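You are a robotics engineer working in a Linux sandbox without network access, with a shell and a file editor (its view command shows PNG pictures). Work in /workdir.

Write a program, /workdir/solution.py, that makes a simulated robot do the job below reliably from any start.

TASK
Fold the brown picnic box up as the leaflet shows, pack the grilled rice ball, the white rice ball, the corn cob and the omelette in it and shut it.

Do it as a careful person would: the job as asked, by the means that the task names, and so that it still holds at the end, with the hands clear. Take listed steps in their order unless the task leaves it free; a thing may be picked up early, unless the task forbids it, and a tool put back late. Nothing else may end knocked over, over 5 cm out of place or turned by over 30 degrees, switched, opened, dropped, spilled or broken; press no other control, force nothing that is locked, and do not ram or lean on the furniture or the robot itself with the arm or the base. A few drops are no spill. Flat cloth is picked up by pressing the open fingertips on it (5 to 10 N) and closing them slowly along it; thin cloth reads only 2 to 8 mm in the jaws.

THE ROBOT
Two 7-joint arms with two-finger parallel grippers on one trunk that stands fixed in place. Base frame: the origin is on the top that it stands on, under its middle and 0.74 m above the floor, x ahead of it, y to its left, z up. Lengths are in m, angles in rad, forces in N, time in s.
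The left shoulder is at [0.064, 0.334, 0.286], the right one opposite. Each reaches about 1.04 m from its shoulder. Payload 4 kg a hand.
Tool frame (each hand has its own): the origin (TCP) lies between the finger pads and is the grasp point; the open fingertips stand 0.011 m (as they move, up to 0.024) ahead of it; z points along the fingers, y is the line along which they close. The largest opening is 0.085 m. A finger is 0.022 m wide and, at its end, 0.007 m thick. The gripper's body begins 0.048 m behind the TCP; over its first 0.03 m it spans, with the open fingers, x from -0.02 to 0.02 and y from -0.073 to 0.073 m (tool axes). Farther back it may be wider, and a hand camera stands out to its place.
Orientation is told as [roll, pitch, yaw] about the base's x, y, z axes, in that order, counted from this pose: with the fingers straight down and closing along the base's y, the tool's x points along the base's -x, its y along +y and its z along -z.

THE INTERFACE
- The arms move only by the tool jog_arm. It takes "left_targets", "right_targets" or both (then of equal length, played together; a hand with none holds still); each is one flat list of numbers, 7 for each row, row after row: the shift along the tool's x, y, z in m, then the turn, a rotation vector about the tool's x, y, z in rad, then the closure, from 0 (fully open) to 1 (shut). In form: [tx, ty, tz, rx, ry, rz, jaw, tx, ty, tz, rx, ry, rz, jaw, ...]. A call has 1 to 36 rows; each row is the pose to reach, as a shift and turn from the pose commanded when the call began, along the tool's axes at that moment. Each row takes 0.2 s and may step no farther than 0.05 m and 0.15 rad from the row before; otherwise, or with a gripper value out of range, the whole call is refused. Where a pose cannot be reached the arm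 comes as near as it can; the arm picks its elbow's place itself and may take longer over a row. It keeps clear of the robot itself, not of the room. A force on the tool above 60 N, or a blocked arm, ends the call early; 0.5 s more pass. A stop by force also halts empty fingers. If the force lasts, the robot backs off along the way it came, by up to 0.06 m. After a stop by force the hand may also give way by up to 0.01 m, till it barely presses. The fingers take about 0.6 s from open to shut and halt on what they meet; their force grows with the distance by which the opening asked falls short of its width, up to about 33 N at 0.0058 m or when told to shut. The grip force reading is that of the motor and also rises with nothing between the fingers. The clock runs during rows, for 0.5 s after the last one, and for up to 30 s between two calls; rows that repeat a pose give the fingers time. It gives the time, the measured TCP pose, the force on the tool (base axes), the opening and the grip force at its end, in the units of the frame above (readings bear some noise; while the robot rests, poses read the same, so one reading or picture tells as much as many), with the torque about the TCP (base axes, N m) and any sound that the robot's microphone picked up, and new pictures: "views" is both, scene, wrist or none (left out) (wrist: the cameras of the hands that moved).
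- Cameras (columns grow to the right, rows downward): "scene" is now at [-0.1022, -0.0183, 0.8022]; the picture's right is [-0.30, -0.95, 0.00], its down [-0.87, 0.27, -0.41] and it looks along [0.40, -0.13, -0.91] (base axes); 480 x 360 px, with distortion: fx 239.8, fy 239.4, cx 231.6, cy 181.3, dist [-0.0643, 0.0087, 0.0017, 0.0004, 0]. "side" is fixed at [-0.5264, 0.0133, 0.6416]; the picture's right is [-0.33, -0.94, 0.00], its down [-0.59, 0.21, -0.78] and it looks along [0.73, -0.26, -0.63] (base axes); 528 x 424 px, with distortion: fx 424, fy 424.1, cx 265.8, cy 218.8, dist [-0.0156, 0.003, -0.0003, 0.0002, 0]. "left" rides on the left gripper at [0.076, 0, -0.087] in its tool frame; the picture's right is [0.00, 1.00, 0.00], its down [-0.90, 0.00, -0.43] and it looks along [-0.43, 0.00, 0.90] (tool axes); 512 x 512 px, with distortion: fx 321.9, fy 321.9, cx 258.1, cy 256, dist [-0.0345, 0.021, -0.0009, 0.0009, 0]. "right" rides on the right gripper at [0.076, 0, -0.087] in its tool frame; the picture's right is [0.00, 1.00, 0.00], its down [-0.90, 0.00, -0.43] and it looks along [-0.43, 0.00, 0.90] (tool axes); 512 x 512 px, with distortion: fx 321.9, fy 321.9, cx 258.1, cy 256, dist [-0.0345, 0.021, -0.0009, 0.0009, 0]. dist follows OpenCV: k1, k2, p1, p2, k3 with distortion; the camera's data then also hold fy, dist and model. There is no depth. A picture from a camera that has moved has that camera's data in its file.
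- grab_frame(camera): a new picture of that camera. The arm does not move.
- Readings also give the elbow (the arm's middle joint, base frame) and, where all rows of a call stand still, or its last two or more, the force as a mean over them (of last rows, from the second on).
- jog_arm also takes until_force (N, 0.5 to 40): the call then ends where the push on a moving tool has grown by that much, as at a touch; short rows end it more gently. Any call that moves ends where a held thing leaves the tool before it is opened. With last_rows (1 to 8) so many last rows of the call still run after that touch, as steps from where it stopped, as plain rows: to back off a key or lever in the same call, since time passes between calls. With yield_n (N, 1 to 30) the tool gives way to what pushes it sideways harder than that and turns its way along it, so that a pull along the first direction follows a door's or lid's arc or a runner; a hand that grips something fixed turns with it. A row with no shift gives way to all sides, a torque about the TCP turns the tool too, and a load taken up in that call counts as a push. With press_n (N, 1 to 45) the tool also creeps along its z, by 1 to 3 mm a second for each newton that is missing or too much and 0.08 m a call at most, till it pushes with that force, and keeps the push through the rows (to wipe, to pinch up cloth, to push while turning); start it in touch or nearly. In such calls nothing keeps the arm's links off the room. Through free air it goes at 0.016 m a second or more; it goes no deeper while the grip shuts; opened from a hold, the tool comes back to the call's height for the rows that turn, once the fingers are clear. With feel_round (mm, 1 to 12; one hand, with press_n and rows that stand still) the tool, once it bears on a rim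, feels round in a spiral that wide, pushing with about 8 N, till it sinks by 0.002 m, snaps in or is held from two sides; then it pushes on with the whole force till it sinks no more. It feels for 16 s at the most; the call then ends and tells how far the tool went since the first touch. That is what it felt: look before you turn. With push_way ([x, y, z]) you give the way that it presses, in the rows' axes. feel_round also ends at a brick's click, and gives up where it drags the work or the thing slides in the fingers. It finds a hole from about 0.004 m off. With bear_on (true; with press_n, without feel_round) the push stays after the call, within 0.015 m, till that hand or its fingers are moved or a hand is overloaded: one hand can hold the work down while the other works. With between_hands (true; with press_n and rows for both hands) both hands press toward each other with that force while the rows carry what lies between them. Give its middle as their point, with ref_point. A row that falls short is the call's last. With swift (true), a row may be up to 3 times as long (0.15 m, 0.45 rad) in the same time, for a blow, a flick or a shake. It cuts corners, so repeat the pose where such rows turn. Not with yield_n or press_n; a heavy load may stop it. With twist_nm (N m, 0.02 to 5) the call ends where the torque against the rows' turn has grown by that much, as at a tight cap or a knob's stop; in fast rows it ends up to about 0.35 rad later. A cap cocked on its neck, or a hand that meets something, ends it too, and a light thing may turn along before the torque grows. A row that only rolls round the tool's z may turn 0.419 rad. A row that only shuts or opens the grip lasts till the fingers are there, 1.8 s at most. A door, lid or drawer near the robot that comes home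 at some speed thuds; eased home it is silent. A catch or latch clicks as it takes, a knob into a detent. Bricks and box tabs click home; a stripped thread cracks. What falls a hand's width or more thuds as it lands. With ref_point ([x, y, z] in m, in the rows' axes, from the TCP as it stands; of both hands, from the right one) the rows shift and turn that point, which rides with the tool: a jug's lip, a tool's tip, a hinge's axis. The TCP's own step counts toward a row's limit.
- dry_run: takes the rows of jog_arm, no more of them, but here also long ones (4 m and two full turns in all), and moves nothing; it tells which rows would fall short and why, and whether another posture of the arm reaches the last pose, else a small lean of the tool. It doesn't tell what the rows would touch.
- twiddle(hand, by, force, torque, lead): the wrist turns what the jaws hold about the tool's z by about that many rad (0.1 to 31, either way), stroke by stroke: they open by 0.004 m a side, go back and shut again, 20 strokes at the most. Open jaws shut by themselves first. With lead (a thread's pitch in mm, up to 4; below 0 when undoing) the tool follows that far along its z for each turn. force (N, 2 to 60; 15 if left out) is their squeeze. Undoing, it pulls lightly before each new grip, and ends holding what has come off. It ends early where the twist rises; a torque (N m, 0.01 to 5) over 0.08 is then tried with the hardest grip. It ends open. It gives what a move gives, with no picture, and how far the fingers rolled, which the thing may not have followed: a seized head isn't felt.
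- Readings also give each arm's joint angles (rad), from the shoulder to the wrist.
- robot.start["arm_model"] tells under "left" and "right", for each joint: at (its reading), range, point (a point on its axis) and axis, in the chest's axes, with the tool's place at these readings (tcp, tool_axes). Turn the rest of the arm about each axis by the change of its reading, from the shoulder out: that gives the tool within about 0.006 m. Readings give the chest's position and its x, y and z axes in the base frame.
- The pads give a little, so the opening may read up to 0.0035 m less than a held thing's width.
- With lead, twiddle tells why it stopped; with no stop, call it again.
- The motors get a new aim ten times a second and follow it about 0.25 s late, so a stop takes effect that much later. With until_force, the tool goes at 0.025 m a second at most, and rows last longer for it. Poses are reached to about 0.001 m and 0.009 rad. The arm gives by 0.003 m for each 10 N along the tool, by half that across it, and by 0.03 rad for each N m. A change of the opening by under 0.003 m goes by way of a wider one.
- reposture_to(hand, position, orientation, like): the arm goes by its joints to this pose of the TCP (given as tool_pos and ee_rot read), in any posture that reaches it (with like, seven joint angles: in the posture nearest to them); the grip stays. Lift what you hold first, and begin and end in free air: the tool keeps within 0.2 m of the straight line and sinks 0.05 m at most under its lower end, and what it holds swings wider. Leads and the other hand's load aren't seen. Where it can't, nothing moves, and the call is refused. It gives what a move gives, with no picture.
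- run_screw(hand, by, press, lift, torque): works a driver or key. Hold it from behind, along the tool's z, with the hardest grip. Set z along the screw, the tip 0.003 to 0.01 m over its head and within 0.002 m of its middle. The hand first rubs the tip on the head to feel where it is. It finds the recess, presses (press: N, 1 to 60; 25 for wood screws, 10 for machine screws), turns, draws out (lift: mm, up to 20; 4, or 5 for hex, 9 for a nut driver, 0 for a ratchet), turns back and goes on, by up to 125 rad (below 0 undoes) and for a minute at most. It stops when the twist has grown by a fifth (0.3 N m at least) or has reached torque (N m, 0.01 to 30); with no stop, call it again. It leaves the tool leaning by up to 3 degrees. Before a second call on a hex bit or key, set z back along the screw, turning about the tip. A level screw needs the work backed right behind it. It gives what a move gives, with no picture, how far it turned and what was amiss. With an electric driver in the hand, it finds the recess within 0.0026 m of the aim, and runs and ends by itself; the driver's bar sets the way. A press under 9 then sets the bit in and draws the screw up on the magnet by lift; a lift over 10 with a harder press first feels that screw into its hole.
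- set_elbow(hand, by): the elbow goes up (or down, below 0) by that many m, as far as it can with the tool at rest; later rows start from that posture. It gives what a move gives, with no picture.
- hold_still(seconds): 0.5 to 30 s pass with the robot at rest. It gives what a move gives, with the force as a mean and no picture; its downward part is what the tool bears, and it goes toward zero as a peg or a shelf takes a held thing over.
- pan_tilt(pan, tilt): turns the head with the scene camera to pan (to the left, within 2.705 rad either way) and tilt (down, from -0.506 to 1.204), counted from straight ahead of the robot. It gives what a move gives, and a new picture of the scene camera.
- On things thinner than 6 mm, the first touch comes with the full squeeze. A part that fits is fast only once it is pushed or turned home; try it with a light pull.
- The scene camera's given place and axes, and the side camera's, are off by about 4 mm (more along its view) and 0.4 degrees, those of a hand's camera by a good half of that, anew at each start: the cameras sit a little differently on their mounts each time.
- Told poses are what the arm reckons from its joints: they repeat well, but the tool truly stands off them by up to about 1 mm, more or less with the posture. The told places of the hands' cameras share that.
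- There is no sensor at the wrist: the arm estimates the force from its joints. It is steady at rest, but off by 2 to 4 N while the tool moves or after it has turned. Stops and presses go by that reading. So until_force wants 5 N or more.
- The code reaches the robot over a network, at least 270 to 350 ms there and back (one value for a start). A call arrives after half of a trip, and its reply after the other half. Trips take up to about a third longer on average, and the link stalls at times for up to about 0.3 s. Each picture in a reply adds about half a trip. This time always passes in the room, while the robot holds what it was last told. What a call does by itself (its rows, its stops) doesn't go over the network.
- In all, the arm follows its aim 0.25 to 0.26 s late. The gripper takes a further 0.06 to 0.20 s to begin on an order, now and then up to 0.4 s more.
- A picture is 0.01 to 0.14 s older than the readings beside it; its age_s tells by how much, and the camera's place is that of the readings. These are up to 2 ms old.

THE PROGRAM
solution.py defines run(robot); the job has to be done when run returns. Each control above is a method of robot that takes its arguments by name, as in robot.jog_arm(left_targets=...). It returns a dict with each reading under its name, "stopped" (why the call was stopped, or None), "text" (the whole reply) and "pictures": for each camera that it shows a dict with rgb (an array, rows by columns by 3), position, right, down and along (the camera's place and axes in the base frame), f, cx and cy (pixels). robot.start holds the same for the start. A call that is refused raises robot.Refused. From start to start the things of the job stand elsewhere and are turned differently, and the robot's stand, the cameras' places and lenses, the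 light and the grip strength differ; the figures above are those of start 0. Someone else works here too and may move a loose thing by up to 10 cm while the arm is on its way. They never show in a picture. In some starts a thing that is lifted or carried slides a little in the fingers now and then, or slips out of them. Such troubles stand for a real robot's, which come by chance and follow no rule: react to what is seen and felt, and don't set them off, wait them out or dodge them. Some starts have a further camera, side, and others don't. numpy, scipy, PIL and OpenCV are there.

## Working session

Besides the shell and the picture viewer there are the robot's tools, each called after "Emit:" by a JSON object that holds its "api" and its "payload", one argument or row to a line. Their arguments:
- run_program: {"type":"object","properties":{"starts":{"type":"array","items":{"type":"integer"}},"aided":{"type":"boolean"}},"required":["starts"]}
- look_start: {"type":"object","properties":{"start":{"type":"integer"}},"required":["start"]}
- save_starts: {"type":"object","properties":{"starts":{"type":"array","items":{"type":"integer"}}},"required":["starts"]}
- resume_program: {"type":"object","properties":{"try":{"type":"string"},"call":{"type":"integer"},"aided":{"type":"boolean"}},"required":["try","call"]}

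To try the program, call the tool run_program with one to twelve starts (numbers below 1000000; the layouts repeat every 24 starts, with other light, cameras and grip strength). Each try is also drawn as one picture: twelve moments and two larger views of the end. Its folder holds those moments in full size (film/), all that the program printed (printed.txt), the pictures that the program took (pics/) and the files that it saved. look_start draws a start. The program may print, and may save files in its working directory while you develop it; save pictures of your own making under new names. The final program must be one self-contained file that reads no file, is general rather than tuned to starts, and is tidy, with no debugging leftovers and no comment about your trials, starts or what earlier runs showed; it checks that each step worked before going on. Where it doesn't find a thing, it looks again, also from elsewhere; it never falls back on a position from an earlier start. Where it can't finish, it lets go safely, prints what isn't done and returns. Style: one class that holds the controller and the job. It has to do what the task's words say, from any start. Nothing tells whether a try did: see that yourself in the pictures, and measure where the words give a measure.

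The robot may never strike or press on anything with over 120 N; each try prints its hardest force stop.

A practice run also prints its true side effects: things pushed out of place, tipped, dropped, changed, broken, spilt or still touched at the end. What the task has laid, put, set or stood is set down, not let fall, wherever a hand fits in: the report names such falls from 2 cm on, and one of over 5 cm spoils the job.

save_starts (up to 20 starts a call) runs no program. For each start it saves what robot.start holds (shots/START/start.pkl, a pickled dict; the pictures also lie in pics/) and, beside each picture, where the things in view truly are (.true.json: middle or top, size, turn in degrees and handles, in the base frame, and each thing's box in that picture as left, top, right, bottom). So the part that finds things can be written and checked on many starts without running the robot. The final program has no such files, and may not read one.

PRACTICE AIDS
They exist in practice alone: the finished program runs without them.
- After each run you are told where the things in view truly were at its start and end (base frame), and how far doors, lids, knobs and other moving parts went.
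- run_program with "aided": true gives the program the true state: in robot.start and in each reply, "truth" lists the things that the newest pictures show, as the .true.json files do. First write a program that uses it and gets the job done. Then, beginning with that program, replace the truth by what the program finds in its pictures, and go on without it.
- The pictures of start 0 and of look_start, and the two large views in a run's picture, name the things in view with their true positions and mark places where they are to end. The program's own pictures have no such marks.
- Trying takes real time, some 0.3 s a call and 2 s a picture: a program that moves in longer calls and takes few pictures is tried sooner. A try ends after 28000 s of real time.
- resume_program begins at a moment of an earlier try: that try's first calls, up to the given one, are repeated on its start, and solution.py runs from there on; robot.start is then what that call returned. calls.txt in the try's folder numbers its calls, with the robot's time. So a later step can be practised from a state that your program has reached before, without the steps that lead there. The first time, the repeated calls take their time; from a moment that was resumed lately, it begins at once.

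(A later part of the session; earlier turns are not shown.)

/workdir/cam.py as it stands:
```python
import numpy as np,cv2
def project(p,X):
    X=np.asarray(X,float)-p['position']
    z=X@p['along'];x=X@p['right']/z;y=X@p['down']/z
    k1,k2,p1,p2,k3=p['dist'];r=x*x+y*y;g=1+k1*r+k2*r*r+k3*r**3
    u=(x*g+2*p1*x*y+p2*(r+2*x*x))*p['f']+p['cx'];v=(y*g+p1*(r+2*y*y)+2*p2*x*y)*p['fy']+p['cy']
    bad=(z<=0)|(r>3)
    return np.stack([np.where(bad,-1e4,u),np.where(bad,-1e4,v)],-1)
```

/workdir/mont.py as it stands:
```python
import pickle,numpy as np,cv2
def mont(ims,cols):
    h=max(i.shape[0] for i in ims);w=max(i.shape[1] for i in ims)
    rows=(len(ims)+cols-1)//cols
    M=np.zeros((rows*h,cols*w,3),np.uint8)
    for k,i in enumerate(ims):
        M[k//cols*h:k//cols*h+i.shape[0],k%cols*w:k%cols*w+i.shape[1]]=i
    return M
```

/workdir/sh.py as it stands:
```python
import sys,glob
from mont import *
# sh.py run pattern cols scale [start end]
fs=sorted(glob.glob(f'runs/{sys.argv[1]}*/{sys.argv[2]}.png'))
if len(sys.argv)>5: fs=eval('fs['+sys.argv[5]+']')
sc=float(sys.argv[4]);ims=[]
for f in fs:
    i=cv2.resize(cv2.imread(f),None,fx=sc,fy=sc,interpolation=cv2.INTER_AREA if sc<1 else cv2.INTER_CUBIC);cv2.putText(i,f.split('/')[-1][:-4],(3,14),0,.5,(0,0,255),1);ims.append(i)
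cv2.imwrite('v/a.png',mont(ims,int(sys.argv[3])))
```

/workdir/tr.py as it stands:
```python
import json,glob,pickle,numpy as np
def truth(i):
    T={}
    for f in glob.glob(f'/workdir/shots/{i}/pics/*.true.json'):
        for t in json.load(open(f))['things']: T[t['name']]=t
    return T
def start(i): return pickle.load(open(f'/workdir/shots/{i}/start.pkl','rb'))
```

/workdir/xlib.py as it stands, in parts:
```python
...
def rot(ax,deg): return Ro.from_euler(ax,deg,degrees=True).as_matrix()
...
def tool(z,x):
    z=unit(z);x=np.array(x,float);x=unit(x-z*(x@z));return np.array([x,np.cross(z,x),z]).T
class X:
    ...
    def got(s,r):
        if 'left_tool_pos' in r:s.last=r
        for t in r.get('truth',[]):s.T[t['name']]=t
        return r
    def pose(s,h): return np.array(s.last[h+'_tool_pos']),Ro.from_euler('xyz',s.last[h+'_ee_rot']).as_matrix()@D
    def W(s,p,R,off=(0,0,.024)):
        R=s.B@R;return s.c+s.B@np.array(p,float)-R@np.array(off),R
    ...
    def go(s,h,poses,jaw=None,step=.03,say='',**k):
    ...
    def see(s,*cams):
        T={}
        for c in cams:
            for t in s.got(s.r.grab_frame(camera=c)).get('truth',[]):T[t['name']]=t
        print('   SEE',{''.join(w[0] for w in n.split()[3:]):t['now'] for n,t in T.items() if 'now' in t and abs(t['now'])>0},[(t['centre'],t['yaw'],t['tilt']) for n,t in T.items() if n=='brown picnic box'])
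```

Emit:
{"api": "resume_program", "payload": {
  "try": "006_start16",
  "call": 19,
  "aided": true
}}

```text
start 16: the program ran to its end; ended at 75 s after 22 calls; force stops 0; side effects: picnic is still touched; picture: runs/008_start16/film.png
truly, at the start (base frame, m): brown picnic box middle [0.19, 0.123, 0.002], turned 6.0 degrees; grilled rice ball middle [0.192, -0.219, 0.025], turned -26.0 degrees; brown picnic box inside top [0.19, 0.125, 0.003], turned 6.0 degrees; white rice ball middle [0.327, -0.129, 0.025], turned -64.0 degrees; corn cob middle [0.257, -0.177, 0.026], turned -56.0 degrees; omelette middle [0.39, -0.085, 0.023], turned -50.0 degrees; leaflet middle [0.445, 0.254, 0.133], turned -92.0 degrees; lid middle [0.34, -0.56, 0.341], turned 160.0 degrees; purple wipes tub middle [0.34, -0.56, 0.286], turned 160.0 degrees; brown picnic box right front ear middle [0.313, 0.023, 0.002], turned to -0.0 degrees (shut 90.0, open 0.0); brown picnic box right side middle [0.301, 0.135, 0.002], turned to 0.0 degrees (shut 90.0, open 0.0); brown picnic box right back ear middle [0.29, 0.246, 0.002], turned to 0.0 degrees (shut 90.0, open 0.0); brown picnic box front wall middle [0.202, 0.012, 0.002], turned to -0.0 degrees (shut 90.0, open 0.0); brown picnic box wall top middle [0.205, -0.017, 0.002], turned to -0.0 degrees (shut 90.0, open 0.0); brown picnic box inner wall middle [0.208, -0.045, 0.002], turned to -0.0 degrees (shut 90.0, open 0.0); pale serving board middle [0.289, -0.155, 0.006], turned -56.0 degrees
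truly, at the end (base frame, m): brown picnic box middle [0.187, 0.123, 0.002], turned 7.0 degrees; grilled rice ball middle [0.192, -0.219, 0.025], turned -26.0 degrees; brown picnic box inside top [0.187, 0.125, 0.003], turned 7.0 degrees; corn cob middle [0.257, -0.177, 0.026], turned -56.0 degrees; omelette middle [0.39, -0.085, 0.023], turned -50.0 degrees; brown picnic box front wall middle [0.201, 0.012, 0.002], turned to 0.0 degrees (shut 90.0, open 0.0); brown picnic box wall top middle [0.204, -0.017, 0.002], turned to -0.0 degrees (shut 90.0, open 0.0); brown picnic box right side middle [0.298, 0.137, 0.002], turned to 0.0 degrees (shut 90.0, open 0.0); brown picnic box inner wall middle [0.208, -0.045, 0.002], turned to -0.0 degrees (shut 90.0, open 0.0); brown picnic box right back ear middle [0.285, 0.248, 0.002], turned to 0.0 degrees (shut 90.0, open 0.0); brown picnic box right front ear middle [0.312, 0.026, 0.002], turned to 0.0 degrees (shut 90.0, open 0.0); brown picnic box left front ear middle [0.09, -0.002, 0.002], turned to 0.0 degrees (shut 90.0, open 0.0); leaflet middle [0.451, 0.254, 0.133], turned -91.0 degrees; brown picnic box left side middle [0.076, 0.11, 0.002], turned to 0.0 degrees (shut 90.0, open 0.0); brown picnic box back wall middle [0.173, 0.235, 0.002], turned to 0.0 degrees (shut 90.0, open 0.0); brown picnic box right lid wing middle [0.261, 0.357, 0.002], turned to 0.0 degrees (shut 90.0, open 0.0)
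truly, parts that move: brown picnic box right front ear turns from 90 (shut) to 0 (open) degrees: -0 at the start, -0 to -0 on the way, 0 at the end; brown picnic box right side turns from 90 (shut) to 0 (open) degrees: 0 at the start, 0 to 6.2 on the way, 0 at the end; brown picnic box right back ear turns from 90 (shut) to 0 (open) degrees: 0 at the start, 0 to 0 on the way, 0 at the end; brown picnic box front wall turns from 90 (shut) to 0 (open) degrees: -0 at the start, -0 to -0 on the way, 0 at the end; brown picnic box wall top turns from 90 (shut) to 0 (open) degrees: -0 at the start, -0 to -0 on the way, -0 at the end; brown picnic box inner wall turns from 90 (shut) to 0 (open) degrees: -0 at the start, -0 to -0 on the way, -0 at the end; brown picnic box left front ear turns from 90 (shut) to 0 (open) degrees: 0 at the start, 0 to 0 on the way, 0 at the end; brown picnic box left side turns from 90 (shut) to 0 (open) degrees: 0 at the start, 0 to 0 on the way, 0 at the end
dn l t 37.9 tip [151.3  39.7  -0.1] err [ 1.4 -0.3 -0.1] F [-1.5  1.5  4. ] w 0.0
dn l t 39.4 tip [151.3  39.7  -0.1] err [ 1.4 -0.3  0.9] F [-1.8  1.7  4.8] w 0.0
dn l t 40.8 tip [151.3  39.7  -0.1] err [ 1.4 -0.3  1.9] F [-2.2  2.   7.5] w 0.0
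dn l t 42.4 tip [151.3  39.7  -0.1] err [ 1.4 -0.3  2.9] F [-2.5  2.3 10.2] w 0.0
dn l t 43.8 tip [151.3  39.7  -0.1] err [ 1.4 -0.3  0.9] F [-1.6  1.7  4.7] w 0.0
in l t 45.2 tip [147.2  40.1   0. ] err [1.5 0.1 0. ] F [-0.1  1.4  2.9] w 0.0
in l t 46.7 tip [145.8  39.7  -0.1] err [ 2.  -0.3 -0.1] F [-0.7  2.1  2.6] w 0.0
in l t 48.2 tip [143.2  39.7   0. ] err [ 1.4 -0.3  0. ] F [-1.3  0.5  1.5] w 0.0
in l t 49.6 tip [142.8  39.7   0. ] err [ 2.9 -0.3  0. ] F [1.1 1.  1. ] w 0.0
in l t 51.1 tip [141.8  40.3   0.1] err [3.9 0.3 0.1] F [3.1 2.  1.5] w 0.0
in l t 52.5 tip [140.5  40.7  -0.3] err [ 4.5  0.7 -0.3] F [4.3 4.6 2.4] w 0.0
   SEE {} [([0.188, 0.123, 0.002], 7.0, 0)]
9 l t 54.9 tip [138.9  41.3   5.6] err [ 2.8  1.2 -2.4] F [ 1.3  3.9 -3.9] w 0.0
   SEE {'rs': 6.2} [([0.187, 0.123, 0.002], 7.0, 0)]
30 l t 58.0 tip [130.6  39.9  24.9] err [ 0.9 -0.1 -0.8] F [-4.1 -0.1 -0.4] w 0.0
   SEE {} [([0.187, 0.123, 0.002], 7.0, 0)]
60 l t 61.0 tip [112.   39.7  43.5] err [ 1.  -0.3 -0.9] F [-3.2  0.8 -0.6] w 0.0
   SEE {} [([0.187, 0.123, 0.002], 7.0, 0)]
off l t 63.2 tip [150.4  40.1  53.7] err [ 0.7  0.1 -1.3] F [-4.8  0.6 -0.8] w 0.0
   SEE {} [([0.187, 0.123, 0.002], 7.0, 0)]
   SEE {} [([0.187, 0.123, 0.002], 7.0, 0)]
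```

```bash
cd /workdir && cat > e3.py <<'E'
def run(robot):
    x=X(robot);x.B=rot('z',6.1);x.c=np.array([.19,.1235,0])
    p,Q=x.cmd['right'];x.go('right',[(p-Z*.007,Q)]*3,say='press')
    R=tool(-Z,[0,1,0]);h='left';y=-.01
    x.go(h,[x.W([.15,y,.003],R)]+[x.W([.15,y,0],R)]*3,say='dn')
    def arc(a,r=.0513,d=-.008):
        a=np.radians(a);return x.W([.0866+.007+r*np.cos(a)+d,y,.000+r*np.sin(a)],R)
    x.go(h,[arc(0),arc(0)]+[arc(a) for a in (5,10,15,20,20,20)],say='20');x.see('left')
    P=lambda a,b:x.W([a,y,b],R)
    x.go(h,[arc(30),arc(40),P(.11,.032),P(.11,.032),P(.11,.032)],say='60');x.see('left')
    x.go(h,[P(.15,.032)]*3,say='off');x.see('left')
    x.go(h,[P(.15,.008),P(.135,.008),P(.12,.02),P(.105,.03),P(.095,.032),P(.095,.032),P(.095,.032)],say='90',step=.008);x.see('left')
    x.go(h,[P(.15,.032)]*3,say='off');x.see('left')
    robot.hold_still(seconds=20);x.see('left')
    x.go(h,[P(.15,.008),P(.135,.008),P(.12,.02),P(.105,.03),P(.095,.032)]+[P(.075,.032)]*3,say='120',step=.008);x.see('left')
    x.go(h,[P(.15,.032)]*3,say='off');x.see('left')
    x.go(h,[P(.15,.02),P(.12,.02),P(.105,.03),P(.095,.032),P(.075,.032)]+[P(.06,.022)]*3,say='150',step=.008);x.see('left')
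    x.go(h,[P(.075,.032)]+[P(.15,.032)]*3,say='off');x.see('left')
    robot.hold_still(seconds=30);x.see('left')
E
cat xlib.py e3.py > solution.py
```

```text
(no output)
```

Emit:
{"api": "resume_program", "payload": {
  "try": "006_start16",
  "call": 19,
  "aided": true
}}

```text
start 16: the program ran to its end; ended at 123 s after 24 calls; force stops 0; side effects: picnic is still touched; picture: runs/009_start16/film.png
truly, at the start (base frame, m): brown picnic box middle [0.19, 0.123, 0.002], turned 6.0 degrees; grilled rice ball middle [0.192, -0.219, 0.025], turned -26.0 degrees; brown picnic box inside top [0.19, 0.125, 0.003], turned 6.0 degrees; white rice ball middle [0.327, -0.129, 0.025], turned -64.0 degrees; corn cob middle [0.257, -0.177, 0.026], turned -56.0 degrees; omelette middle [0.39, -0.085, 0.023], turned -50.0 degrees; leaflet middle [0.445, 0.254, 0.133], turned -92.0 degrees; lid middle [0.34, -0.56, 0.341], turned 160.0 degrees; purple wipes tub middle [0.34, -0.56, 0.286], turned 160.0 degrees; brown picnic box right front ear middle [0.313, 0.023, 0.002], turned to -0.0 degrees (shut 90.0, open 0.0); brown picnic box right side middle [0.301, 0.135, 0.002], turned to 0.0 degrees (shut 90.0, open 0.0); brown picnic box right back ear middle [0.29, 0.246, 0.002], turned to 0.0 degrees (shut 90.0, open 0.0); brown picnic box front wall middle [0.202, 0.012, 0.002], turned to -0.0 degrees (shut 90.0, open 0.0); brown picnic box wall top middle [0.205, -0.017, 0.002], turned to -0.0 degrees (shut 90.0, open 0.0); brown picnic box inner wall middle [0.208, -0.045, 0.002], turned to -0.0 degrees (shut 90.0, open 0.0); pale serving board middle [0.289, -0.155, 0.006], turned -56.0 degrees
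truly, at the end (base frame, m): brown picnic box middle [0.188, 0.125, 0.002], turned 7.0 degrees; grilled rice ball middle [0.192, -0.219, 0.025], turned -26.0 degrees; brown picnic box inside top [0.188, 0.127, 0.003], turned 7.0 degrees; corn cob middle [0.257, -0.177, 0.026], turned -56.0 degrees; omelette middle [0.39, -0.085, 0.023], turned -50.0 degrees; brown picnic box front wall middle [0.202, 0.014, 0.002], turned to 0.1 degrees (shut 90.0, open 0.0); brown picnic box right side middle [0.281, 0.136, 0.026], turned to 74.4 degrees (shut 90.0, open 0.0); brown picnic box wall top middle [0.205, -0.015, 0.002], turned to -0.0 degrees (shut 90.0, open 0.0); brown picnic box inner wall middle [0.208, -0.043, 0.002], turned to -0.0 degrees (shut 90.0, open 0.0); brown picnic box right front ear middle [0.295, 0.024, 0.026], turned to -0.4 degrees (shut 90.0, open 0.0); brown picnic box left front ear middle [0.09, 0.0, 0.002], turned to 0.0 degrees (shut 90.0, open 0.0); brown picnic box left side middle [0.077, 0.112, 0.002], turned to 0.0 degrees (shut 90.0, open 0.0); brown picnic box right back ear middle [0.268, 0.247, 0.026], turned to -0.4 degrees (shut 90.0, open 0.0); leaflet middle [0.455, 0.252, 0.133], turned -91.0 degrees; brown picnic box back wall middle [0.175, 0.237, 0.002], turned to 0.0 degrees (shut 90.0, open 0.0); brown picnic box left back ear middle [0.064, 0.223, 0.002], turned to 0.0 degrees (shut 90.0, open 0.0)
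truly, parts that move: brown picnic box right front ear turns from 90 (shut) to 0 (open) degrees: -0 at the start, -10.1 to -0 on the way, -0.4 at the end; brown picnic box right side turns from 90 (shut) to 0 (open) degrees: 0 at the start, 0 to 139.6 on the way, 74.4 at the end; brown picnic box right back ear turns from 90 (shut) to 0 (open) degrees: 0 at the start, -10 to 0 on the way, -0.4 at the end; brown picnic box front wall turns from 90 (shut) to 0 (open) degrees: -0 at the start, -0 to 0.1 on the way, 0.1 at the end; brown picnic box wall top turns from 90 (shut) to 0 (open) degrees: -0 at the start, -0 to -0 on the way, -0 at the end; brown picnic box inner wall turns from 90 (shut) to 0 (open) degrees: -0 at the start, -0 to -0 on the way, -0 at the end; brown picnic box left front ear turns from 90 (shut) to 0 (open) degrees: 0 at the start, 0 to 0 on the way, 0 at the end; brown picnic box left side turns from 90 (shut) to 0 (open) degrees: 0 at the start, 0 to 0 on the way, 0 at the end
press r t 37.9 tip [ -0.2 -61.    3.7] err [-0.1 -0.1  6.5] F [-0.8 -7.3 29.1] w 0.0
dn l t 39.8 tip [150.  -10.4   0. ] err [ 0.2 -0.3  0. ] F [-4.1  4.4  2.5] w 0.0
20 l t 42.3 tip [138.7 -10.6  16.1] err [ 4.9 -0.7 -1.4] F [ 4.9  0.5 -3.3] w 0.0
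   SEE {'rs': 18.6} [([0.189, 0.124, 0.002], 6.0, 0)]
60 l t 44.6 tip [121.7 -10.7  38.5] err [11.3 -0.9  6.5] F [14.2  5.1 13.2] w 0.0
   SEE {'rs': 49.6, 'bw': 0.1} [([0.189, 0.124, 0.002], 6.0, 0)]
off l t 46.9 tip [150.1 -10.1  30.6] err [ 0.5 -0.1 -1.4] F [-4.8  1.1 -1. ] w 0.0
   SEE {'rs': 22.5} [([0.189, 0.124, 0.002], 6.0, 0)]
90 l t 51.3 tip [97.2 -9.8 30.9] err [ 2.4  0.1 -1.1] F [1.4 1.6 0.1] w 0.0
   SEE {'rs': 91.4} [([0.188, 0.124, 0.002], 7.0, 0)]
off l t 53.5 tip [150.4 -10.   30.9] err [ 0.8 -0.1 -1.1] F [-3.3  0.3 -0.7] w 0.0
   SEE {'rs': 46.7} [([0.188, 0.124, 0.002], 7.0, 0)]
   SEE {'fw': 0.1, 'rs': 46.7} [([0.188, 0.125, 0.002], 7.0, 0)]
120 l t 80.1 tip [ 77.  -10.   32.2] err [ 2.2 -0.1  0.2] F [ 0.9  1.1 -1.3] w 0.0
   SEE {'rs': 118.8, 'fw': 0.1} [([0.188, 0.125, 0.002], 7.0, 0)]
off l t 82.4 tip [150.4 -10.1  30.9] err [ 0.8 -0.2 -1.1] F [-2.9  1.4 -0.3] w 0.0
   SEE {'fw': 0.1, 'rs': 62.0} [([0.188, 0.125, 0.002], 7.0, 0)]
150 l t 87.6 tip [ 64.7 -10.3  23.6] err [ 4.7 -0.3  1.6] F [6.6 2.3 3.5] w 0.0
   SEE {'rs': 139.6, 'fw': 0.1, 'rfe': -10.1, 'rbe': -10.0} [([0.188, 0.125, 0.002], 7.0, 0)]
off l t 90.4 tip [150.4 -10.6  30.7] err [ 0.7 -0.7 -1.3] F [-3.5  1.4 -1.4] w 0.0
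   SEE {'fw': 0.1, 'rs': 74.5, 'rfe': -0.4, 'rbe': -0.4} [([0.188, 0.125, 0.002], 7.0, 0)]
   SEE {'fw': 0.1, 'rs': 74.4, 'rfe': -0.4, 'rbe': -0.4} [([0.188, 0.125, 0.002], 7.0, 0)]
```

```bash
cd /workdir
cat > room.py <<'E'
from tr import *
from cam import *
from mont import *
O={3:(0,0,0),16:(0,0,0),0:(.15,.35,-45),1:(.15,.45,-45),6:(.25,.35,180),17:(0,.3,0),9:(.25,.05,-135),22:(.15,.45,-45)}
def tobase(i,P):
    x,y,a=O[i];a=np.radians(a);R=np.array([[np.cos(a),-np.sin(a),0],[np.sin(a),np.cos(a),0],[0,0,1]]);return (np.array(P)-[x,y,0])@R
def rect(x0,x1,y0,y1,z): return [[x0,y0,z],[x1,y0,z],[x1,y1,z],[x0,y1,z],[x0,y0,z]]
L=[rect(-.11,.59,-.4,.8,0),rect(-1,.68,-.68,2,-.74),rect(.62,1.1,-.3,2,.33),rect(.25,.55,-.66,-.47,.227)]
ims=[]
for i,c in [(3,'scene'),(16,'side'),(1,'scene'),(22,'side'),(6,'scene'),(17,'side')]:
    p=start(i)['pictures'][c];k=1.25;im=cv2.resize(p['rgb'][:,:,::-1],None,fx=k,fy=k)
    for l in L:
        for a,b in zip(l,l[1:]):
            for u in project(p,tobase(i,np.linspace(a,b,50))): cv2.circle(im,(int(u[0]*k),int(u[1]*k)),1,(0,0,255),-1)
    for z in np.arange(0,.8,.1):
        for t in np.arange(0,6.28,.3):
            u=project(p,[.03*np.cos(t)-.0,.03*np.sin(t),z]);cv2.circle(im,(int(u[0]*k),int(u[1]*k)),0,(0,255,255),-1)
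    ims.append(im)
cv2.imwrite('v/a.png',mont(ims,3))
E
python3 room.py
```

```text
(no output)
```

View /workdir/v/a.png

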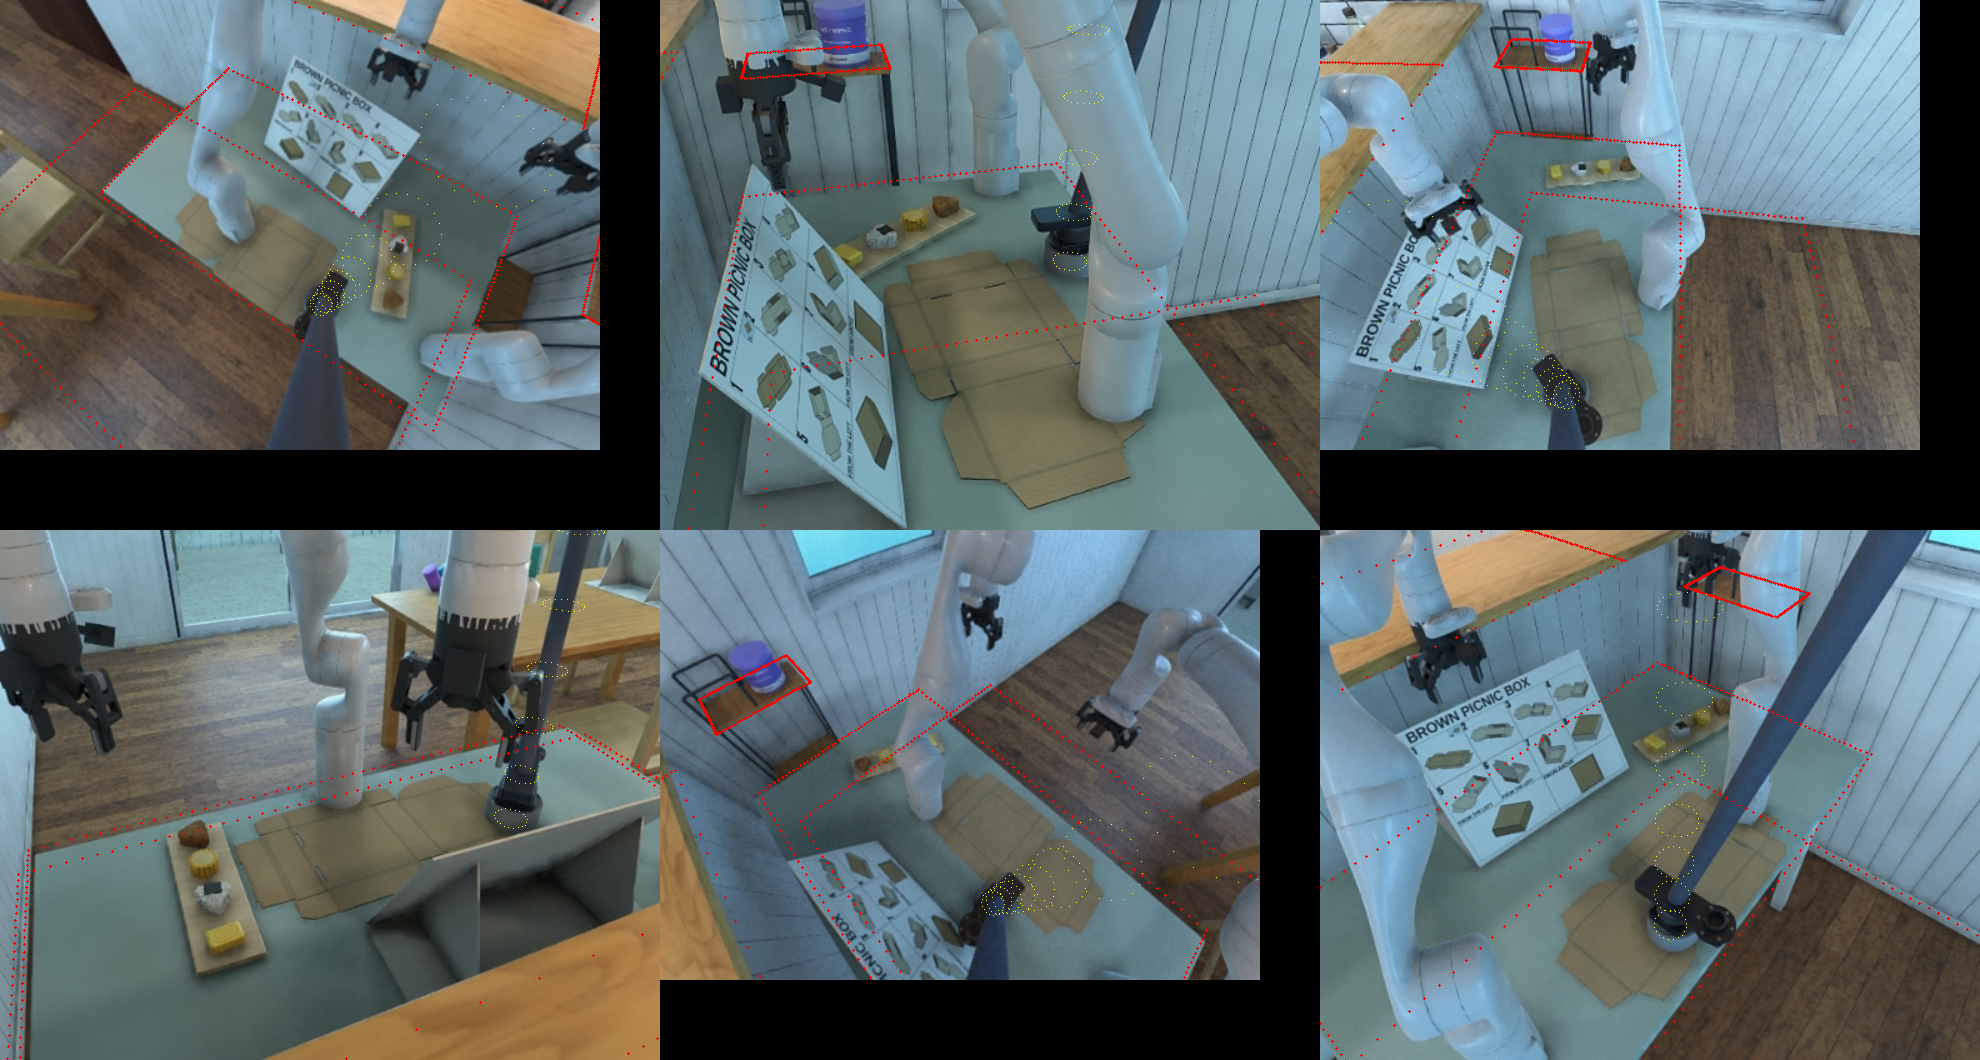

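```bash
cd /workdir
cat > e4.py <<'E'
def run(robot):
    x=X(robot);log=[]
    def L(t): log.append((t,{k:v for k,v in x.last.items() if k!='pictures'}))
    x.go('left',(np.array([.45,.2,.26]),D),jaw=1)
    s,c=0.4304,0.9026
    C=np.array([[0,1,0],[-c,0,-s],[-s,0,c]]).T
    R=np.array([[0,0,1],[1,0,0],[0,1,0]]).T@C.T
    x.go('right',(np.array([.45,-.1,.3]),D))
    x.go('right',(np.array([.5,-.1,.36])-R@[.076,0,-.087],R),jaw=0,say='cam')
    P=[]
    def G(): P.append((robot.grab_frame(camera='right')['pictures']['right'],x.pose('left')))
    G()
    x.go('left',[(np.array([.45,.2,.26]),rot('z',90)@D)]*3);G()
    x.go('left',x.cmd['left'],jaw=0);G()
    x.go('right',(np.array([.45,-.4,.3]),D));L('a')
    h='left';L('s')
    for p,R in [([.45,.2,.26],D),([.45,0,.26],D),([.3,0,.26],D),([.3,0,.1],D),([.3,0,.1],rot('x',-30)@D),([.3,0,.1],D),([.3,0,.1],rot('y',30)@D),([.3,0,.1],D),([.3,0,.1],rot('z',80)@D),([.3,0,.1],D),([.45,.2,.26],D)]:
        x.go(h,[(np.array(p),R)]*3);L('j')
    x.go(h,[x.cmd[h]]*20);L('still')
    x.got(robot.set_elbow(hand=h,by=-.1));L('elb')
    x.go(h,[x.cmd[h]]*20);L('still')
    for p in ([.45,.25,.26],[.45,.25,.2],[.5,.25,.2],[.45,.2,.26]):
        x.go(h,[(np.array(p),D)]*3,step=.004);L('slow')
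    print(robot.dry_run(left_targets=[-.6,0,0,0,0,0,0]))
    pickle.dump((P,log,robot.start['arm_model']),open('d.pkl','wb'))
E
cat xlib.py e4.py > solution.py
```

```text
(no output)
```

Emit:
{"api": "run_program", "payload": {
  "starts": [6],
  "aided": true
}}

```text
start 6: the program ran to its end; ended at 80 s after 28 calls; force stops 0; side effects: none; picture: runs/010_start6/film.png
truly, at the start (base frame, m): brown picnic box middle [0.162, 0.138, 0.002], turned -177.0 degrees; grilled rice ball middle [-0.004, 0.585, 0.025], turned -81.0 degrees; brown picnic box inside top [0.162, 0.136, 0.003], turned -177.0 degrees; white rice ball middle [0.146, 0.525, 0.025], turned -119.0 degrees; corn cob middle [0.067, 0.556, 0.026], turned -111.0 degrees; omelette middle [0.218, 0.498, 0.023], turned -105.0 degrees; brown picnic box left back ear middle [0.279, 0.032, 0.002], turned to 0.0 degrees (shut 90.0, open 0.0); brown picnic box left side middle [0.274, 0.143, 0.002], turned to 0.0 degrees (shut 90.0, open 0.0); brown picnic box left lid wing middle [0.275, -0.079, 0.002], turned to 0.0 degrees (shut 90.0, open 0.0); brown picnic box left front ear middle [0.269, 0.256, 0.002], turned to -0.0 degrees (shut 90.0, open 0.0); brown picnic box back wall middle [0.168, 0.026, 0.002], turned to -0.0 degrees (shut 90.0, open 0.0); brown picnic box lid middle [0.173, -0.081, 0.002], turned to 0.0 degrees (shut 90.0, open 0.0); brown picnic box front wall middle [0.157, 0.25, 0.002], turned to -0.0 degrees (shut 90.0, open 0.0); brown picnic box wall top middle [0.155, 0.279, 0.002], turned to -0.0 degrees (shut 90.0, open 0.0); brown picnic box inner wall middle [0.154, 0.307, 0.002], turned to -0.0 degrees (shut 90.0, open 0.0)
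truly, at the end (base frame, m): brown picnic box middle [0.162, 0.138, 0.002], turned -177.0 degrees; grilled rice ball middle [-0.004, 0.585, 0.025], turned -81.0 degrees; brown picnic box inside top [0.162, 0.136, 0.003], turned -177.0 degrees; white rice ball middle [0.146, 0.525, 0.025], turned -119.0 degrees; corn cob middle [0.067, 0.556, 0.026], turned -111.0 degrees; omelette middle [0.218, 0.498, 0.023], turned -105.0 degrees; brown picnic box left side middle [0.274, 0.143, 0.002], turned to 0.0 degrees (shut 90.0, open 0.0); brown picnic box left front ear middle [0.269, 0.256, 0.002], turned to -0.0 degrees (shut 90.0, open 0.0); brown picnic box left back ear middle [0.279, 0.032, 0.002], turned to 0.0 degrees (shut 90.0, open 0.0); brown picnic box left lid wing middle [0.275, -0.079, 0.002], turned to 0.0 degrees (shut 90.0, open 0.0); brown picnic box front wall middle [0.157, 0.25, 0.002], turned to -0.0 degrees (shut 90.0, open 0.0); brown picnic box back wall middle [0.168, 0.026, 0.002], turned to -0.0 degrees (shut 90.0, open 0.0); brown picnic box wall top middle [0.155, 0.279, 0.002], turned to -0.0 degrees (shut 90.0, open 0.0); brown picnic box inner wall middle [0.154, 0.307, 0.002], turned to -0.0 degrees (shut 90.0, open 0.0)
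truly, parts that move: brown picnic box left back ear turns from 90 (shut) to 0 (open) degrees: 0 at the start, 0 to 0 on the way, 0 at the end; brown picnic box left side turns from 90 (shut) to 0 (open) degrees: 0 at the start, 0 to 0 on the way, 0 at the end; brown picnic box left lid wing turns from 90 (shut) to 0 (open) degrees: 0 at the start, 0 to 0 on the way, 0 at the end; brown picnic box left front ear turns from 90 (shut) to 0 (open) degrees: -0 at the start, -0 to -0 on the way, -0 at the end; brown picnic box back wall turns from 90 (shut) to 0 (open) degrees: -0 at the start, -0 to -0 on the way, -0 at the end; brown picnic box lid turns from 90 (shut) to 0 (open) degrees: 0 at the start, 0 to 0 on the way, 0 at the end; brown picnic box front wall turns from 90 (shut) to 0 (open) degrees: -0 at the start, -0 to -0 on the way, -0 at the end; brown picnic box wall top turns from 90 (shut) to 0 (open) degrees: -0 at the start, -0 to -0 on the way, -0 at the end
picnic box', 'centre': [0.162, 0.138, 0.002], 'size': [0.173, 0.173, 0.003], 'yaw': -177.0, 'tilt': 0, 'foot_top_z': [0.0, 0.003]}, {'name': 'grilled rice ball', 'centre': [-0.004, 0.585, 0.025], 'size': [0.055, 0.05, 0.026], 'yaw': -81.0, 'tilt': 0, 'foot_top_z': [0.012, 0.038]}, {'name': 'brown picnic box inside', 'top': [0.162, 0.136, 0.003], 'size': [0.146, 0.136], 'yaw': -177.0}, {'name': 'white rice ball', 'centre': [0.146, 0.525, 0.025], 'size': [0.055, 0.05, 0.026], 'yaw': -119.0, 'tilt': 0, 'foot_top_z': [0.012, 0.039]}, {'name': 'corn cob', 'centre': [0.067, 0.556, 0.026], 'size': [0.047, 0.047, 0.027], 'yaw': -111.0, 'tilt': 0, 'foot_top_z': [0.012, 0.039]}, {'name': 'omelette', 'centre': [0.218, 0.498, 0.023], 'size': [0.052, 0.034, 0.022], 'yaw': -105.0, 'tilt': 0, 'foot_top_z': [0.012,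 0.034]}, {'name': 'brown picnic box left side', 'centre': [0.274, 0.143, 0.002], 'moves': 'turns', 'axis': [0.05, -1.0, 0.0], 'pivot': [0.249, 0.142, 0.002], 'now': 0.0, 'shut_open': [90.0, 0.0]}, {'name': 'brown picnic box left front ear', 'centre': [0.269, 0.256, 0.002], 'handles': [[0.257, 0.278, 0.002]], 'moves': 'turns', 'axis': [1.0, 0.05, 0.0], 'pivot': [0.271, 0.227, 0.002], 'now': -0.0, 'shut_open': [90.0, 0.0]}, {'name': 'brown picnic box left back ear', 'centre': [0.279, 0.032, 0.002], 'handles': [[0.27, 0.009, 0.002]], 'moves': 'turns', 'axis': [-1.0, -0.05, 0.0], 'pivot': [0.279, 0.06, 0.002], 'now': 0.0, 'shut_open': [90.0, 0.0]}, {'name': 'brown picnic box left lid wing', 'centre': [0.275, -0.079, 0.002], 'handles': [[0.29, -0.09, 0.002]], 'moves': 'turns', 'axis': [0.05, -1.0, 0.0], 'pivot': [0.255, -0.077, 0.002], 'now': 0.0, 'shut_open': [90.0, 0.0]}, {'name': 'brown picnic box front wall', 'centre': [0.157, 0.25, 0.002], 'moves': 'turns', 'axis': [1.0, 0.05, 0.0], 'pivot': [0.158, 0.224, 0.002], 'now': -0.0, 'shut_open': [90.0, 0.0]}, {'name': 'brown picnic box back wall', 'centre': [0.168, 0.026, 0.002], 'moves': 'turns', 'axis': [-1.0, -0.05, 0.0], 'pivot': [0.166, 0.052, 0.002], 'now': -0.0, 'shut_open': [90.0, 0.0]}, {'name': 'brown picnic box wall top', 'centre': [0.155, 0.279, 0.002], 'moves': 'turns', 'axis': [1.0, 0.05, 0.0], 'pivot': [0.155, 0.275, 0.002], 'now': -0.0, 'shut_open': [90.0, 0.0]}, {'name': 'brown picnic box inner wall', 'centre': [0.154, 0.307, 0.002], 'handles': [[0.153, 0.324, 0.002]], 'moves': 'turns', 'axis': [1.0, 0.05, 0.0], 'pivot': [0.155, 0.282, 0.002], 'now': -0.0, 'shut_open': [90.0, 0.0]}], 'pictures': {}}
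```

```bash
cd /workdir && cut -c1-500 runs/010*/printed.txt; cat > an.py <<'E'
from mont import *
from cam import *
from scipy.spatial.transform import Rotation as Ro
np.set_printoptions(precision=2,suppress=True,linewidth=200)
P,log,M=pickle.load(open('runs/010_start6/d.pkl','rb'))
ims=[]
for k,(p,(t,R)) in enumerate(P):
    s=.0005
    u,v=np.meshgrid(np.arange(480)*s-.12,np.arange(640)*s-.28)
    X=t+u[...,None]*R[:,0 if k==0 else 1]+v[...,None]*R[:,2]
    im=cv2.remap(p['rgb'][:,:,::-1],project(p,X).astype(np.float32),None,2)
    im=(255*(im/255.)**.6).astype(np.uint8)
    im[::40,::4]=(0,0,255);im[::4,::40]=(0,0,255);im[560]=0,255,0;im[:,240]=0,255,0
    ims.append(im)
cv2.imwrite('v/a.png',mont(ims,3))
m=M['left']
def fk(q):
    R=np.eye(3);t=np.zeros(3);ps=[];ax=[]
    for i in range(7):
        a=np.array(m['axis'][i]);a/=np.linalg.norm(a);p=np.array(m['point'][i]);ps.append(R@p+t);ax.append(R@a)
        Q=Ro.from_rotvec(a*(q[i]-m['at'][i])).as_matrix();t=t+R@(p-Q@p);R=R@Q
    e=R@m['tcp']+t
    return e+[0,0,.2857],R@np.array(m['tool_axes']).T,np.r_[np.cross(ax,e-np.array(ps)).T,np.array(ax).T]
D=np.diag([-1.,1,-1])
pose=lambda r:(np.array(r['left_tool_pos']),Ro.from_euler('xyz',r['left_ee_rot']).as_matrix()@D)
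for (_,a),(t,b) in zip(log,log[1:]):
    q=np.array(a['left_joint angles']);p1,R1=pose(b)
    for i in range(60):
        p,R,J=fk(q);q+=np.linalg.pinv(J)@np.r_[p1-p,Ro.from_matrix(R1@R.T).as_rotvec()]/max(1,55-i)
    print(t,b['clock'],np.array(b['left_joint angles']),q-b['left_joint angles'],(fk(b['left_joint angles'])[0]-p1)*1000)
p,R,J=fk(np.zeros(7));print(p*1000,R,J*1000)
m=M['right'];p,R,J=fk(np.zeros(7));print(p*1000,R,J*1000)
E
python3 an.py
```

```text
cam r t 9.1 tip [-353.   123.8  360.3] err [-0.1  0.   0.3] F [ 1.  -0.7 -1.7] w 0.0853
   > ['left hand out of reach, approached as far as the arm can: row 7 (row 7: joint 6, 7 at its end (1 is at the sho']
   > ['left hand out of reach, approached as far as the arm can: row 6 (row 6: joint 4 at its end (1 is at the should']
   > ["left hand out of reach, approached as far as the arm can: row 11 (row 11: the arm would meet the robot's body;"]
{'stopped': None, 'text': 'left hand would fall short: row 1 (row 1: joint 4 at its end (1 is at the shoulder); short by 0.326 m and 0.0 rad; no clear posture reaches the last pose from here)', 'left hand would fall short': 'row 1 (row 1: joint 4 at its end (1 is at the shoulder); short by 0.326 m and 0.0 rad; no clear posture reaches the last pose from here)', 'truth': [{'name': 'brown picnic box', 'centre': [0.162, 0.138, 0.002], 'size': [0.173, 0.173, 0.003], 'yaw': -177.0, 'tilt': 0, 'foot_t
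s 18.8 [ 1.07  1.21  2.15  1.71 -1.08  2.05 -3.06] [-0. -0. -0.  0. -0. -0.  0.] [-0.19  0.02 -0.01]
j 22.7 [ 1.22  0.81  1.71  1.71 -0.8   1.58 -1.81] [-0.04  0.17  0.18 -0.   -0.13  0.18  0.14] [-0.35 -0.37 -0.33]
j 25.3 [ 1.8   0.91  1.94  1.84 -0.84  1.68 -2.14] [ 0.  0.  0. -0. -0.  0.  0.] [0.49 0.43 0.11]
j 28.2 [ 2.23  0.74  2.3   2.2  -0.53  1.5  -2.09] [-0.12  0.11  0.04 -0.   -0.04  0.1   0.15] [-0.26  0.37  0.03]
j 30.3 [ 1.95  0.76  1.75  2.53 -0.92  1.01 -1.88] [-0.01  0.07  0.05 -0.   -0.02  0.07  0.05] [ 0.28 -0.04  0.1 ]
j 32.6 [ 1.08  0.7   1.28  2.47 -0.94  1.29 -1.38] [-0. -0. -0. -0.  0. -0. -0.] [-0.03  0.04 -0.31]
j 34.8 [ 1.96  0.76  1.75  2.53 -0.92  1.02 -1.89] [-0.  0.  0.  0. -0.  0.  0.] [ 0.45 -0.16  0.3 ]
j 37.1 [ 1.66  1.01  1.41  2.11 -0.67  1.44 -2.16] [ 0.    0.01  0.01 -0.   -0.    0.01  0.01] [0.03 0.18 0.1 ]
j 39.4 [ 1.95  0.74  1.73  2.53 -0.91  1.   -1.9 ] [-0.    0.01  0.   -0.   -0.    0.01  0.  ] [-0.34  0.31  0.02]
j 42.4 [ 1.94  0.83  1.8   2.53 -0.94  1.09 -3.06] [-0.05  0.18  0.14  0.   -0.02  0.21  0.14] [ 0.31 -0.02  0.22]
j 45.9 [ 1.95  0.53  1.54  2.52 -0.81  0.78 -1.96] [-0.01 -0.03 -0.04  0.    0.02 -0.03 -0.04] [ 0.51 -0.32  0.29]
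j 49.2 [ 1.25  0.59  1.37  1.63 -0.59  1.41 -2.  ] [ 0.    0.01  0.01 -0.   -0.01  0.01  0.01] [0.37 0.67 0.44]
still 54.1 [ 1.25  0.59  1.37  1.63 -0.59  1.41 -2.  ] [-0.  0. -0. -0. -0. -0.  0.] [-0.54  0.07 -0.08]
elb 56.1 [ 1.25  0.93  1.83  1.63 -0.91  1.74 -1.67] [-0.01 -0.34 -0.45 -0.    0.33 -0.33 -0.33] [-0.14 -0.13 -0.13]
still 60.9 [ 1.25  0.93  1.82  1.63 -0.91  1.73 -1.67] [-0.  0.  0. -0. -0.  0.  0.] [-0.13  0.31 -0.16]
slow 64.8 [ 1.11  0.94  1.76  1.54 -0.94  1.74 -1.63] [-0. -0. -0. -0.  0. -0. -0.] [-0.32 -0.68 -0.  ]
slow 69.1 [ 1.11  1.02  1.71  1.66 -1.01  1.64 -1.58] [ 0. -0. -0. -0.  0. -0. -0.] [-0.3   0.34 -0.55]
slow 73.0 [ 1.09  1.04  1.66  1.51 -1.05  1.67 -1.72] [-0.    0.01  0.01 -0.   -0.01  0.01  0.  ] [-0.42 -0.29 -0.24]
slow 79.0 [ 1.25  0.93  1.82  1.63 -0.91  1.73 -1.67] [ 0.   -0.01 -0.01 -0.    0.01 -0.01 -0.01] [-0.26 -0.05 -0.55]
[  59.98  328.6  1330.33] [[-1.  0.  0.]
 [-0. -1.  0.]
 [ 0.  0.  1.]] [[   -1.4   1044.63    13.18   623.82     0.41   309.5      0.03]
 [    0.02     0.06     0.02     0.06    -0.01     0.03    -0.04]
 [    0.       0.02     0.       0.03     0.      -0.01    -0.  ]
 [    0.      -0.05    -0.05    -0.1     -0.03    -0.11     0.09]
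 [    0.    1000.       0.03  1000.       0.03  1000.       0.03]
 [-1000.       0.    1000.       0.04  1000.      -0.03  1000.  ]]
[  60.04 -328.63 1330.28] [[-1. -0.  0.]
 [ 0. -1.  0.]
 [ 0.  0.  1.]] [[   -1.37  1044.58    13.14   623.79     0.28   309.5     -0.03]
 [    0.04    -0.08    -0.14    -0.03    -0.08    -0.03    -0.07]
 [    0.      -0.07     0.      -0.04     0.      -0.08     0.  ]
 [    0.       0.07     0.05     0.05     0.07     0.08    -0.04]
 [    0.    1000.      -0.    1000.      -0.11  1000.      -0.04]
 [ 1000.       0.   -1000.      -0.02 -1000.      -0.13 -1000.  ]]
```

View /workdir/v/a.png

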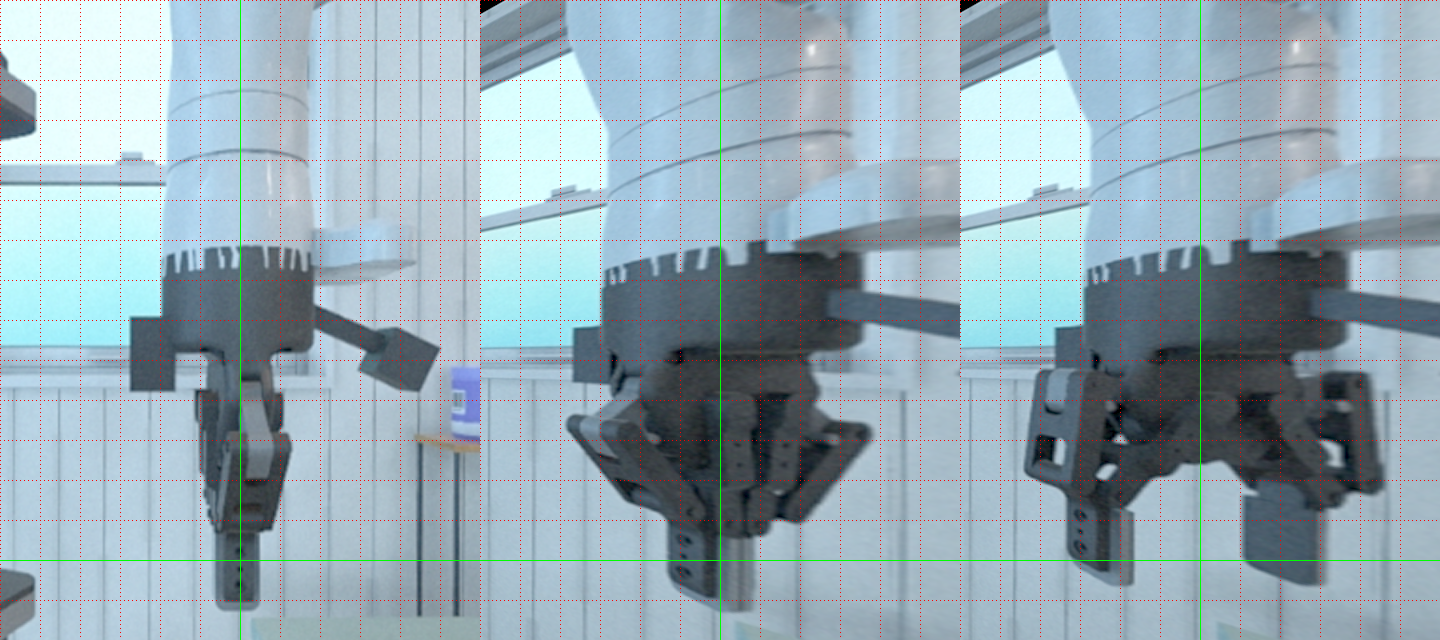

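```bash
cd /workdir
cat > an.py <<'E'
from mont import *
from cam import *
from scipy.spatial.transform import Rotation as Ro
from tr import *
P=[r['pictures']['right'] for r in pickle.load(open('runs/003_start5/pics.pkl','rb'))]
Q=[r['pictures']['right'] for r in pickle.load(open('runs/004_start11/pics.pkl','rb'))]
ims=[]
for p,c,a,y0 in [(P[3],(.32,-.366),67,-.22),(Q[1],(.149,.112),1,.06)]:
    s=1/3000
    u,v=np.meshgrid(np.arange(960)*s-.16,np.arange(900)*s+y0)
    X=np.dstack([u,v,0*u+.003])@Ro.from_euler('z',a,degrees=True).as_matrix().T+[*c,0]
    im=cv2.remap(p['rgb'][:,:,::-1],project(p,X).astype(np.float32),None,2)
    im=np.clip(im*1.5,0,255).astype(np.uint8)
    im[::60,::6]=(0,0,255);im[::6,::60]=(0,0,255)
    for k in range(16): cv2.putText(im,str(k*20-160),(k*60,12),0,.4,(0,0,0));cv2.putText(im,str(round(k*20+y0*1000)),(0,k*60),0,.4,(0,0,0))
    ims.append(im)
cv2.imwrite('v/a.png',mont(ims,2))
E
python3 an.py
```

```text
(no output)
```

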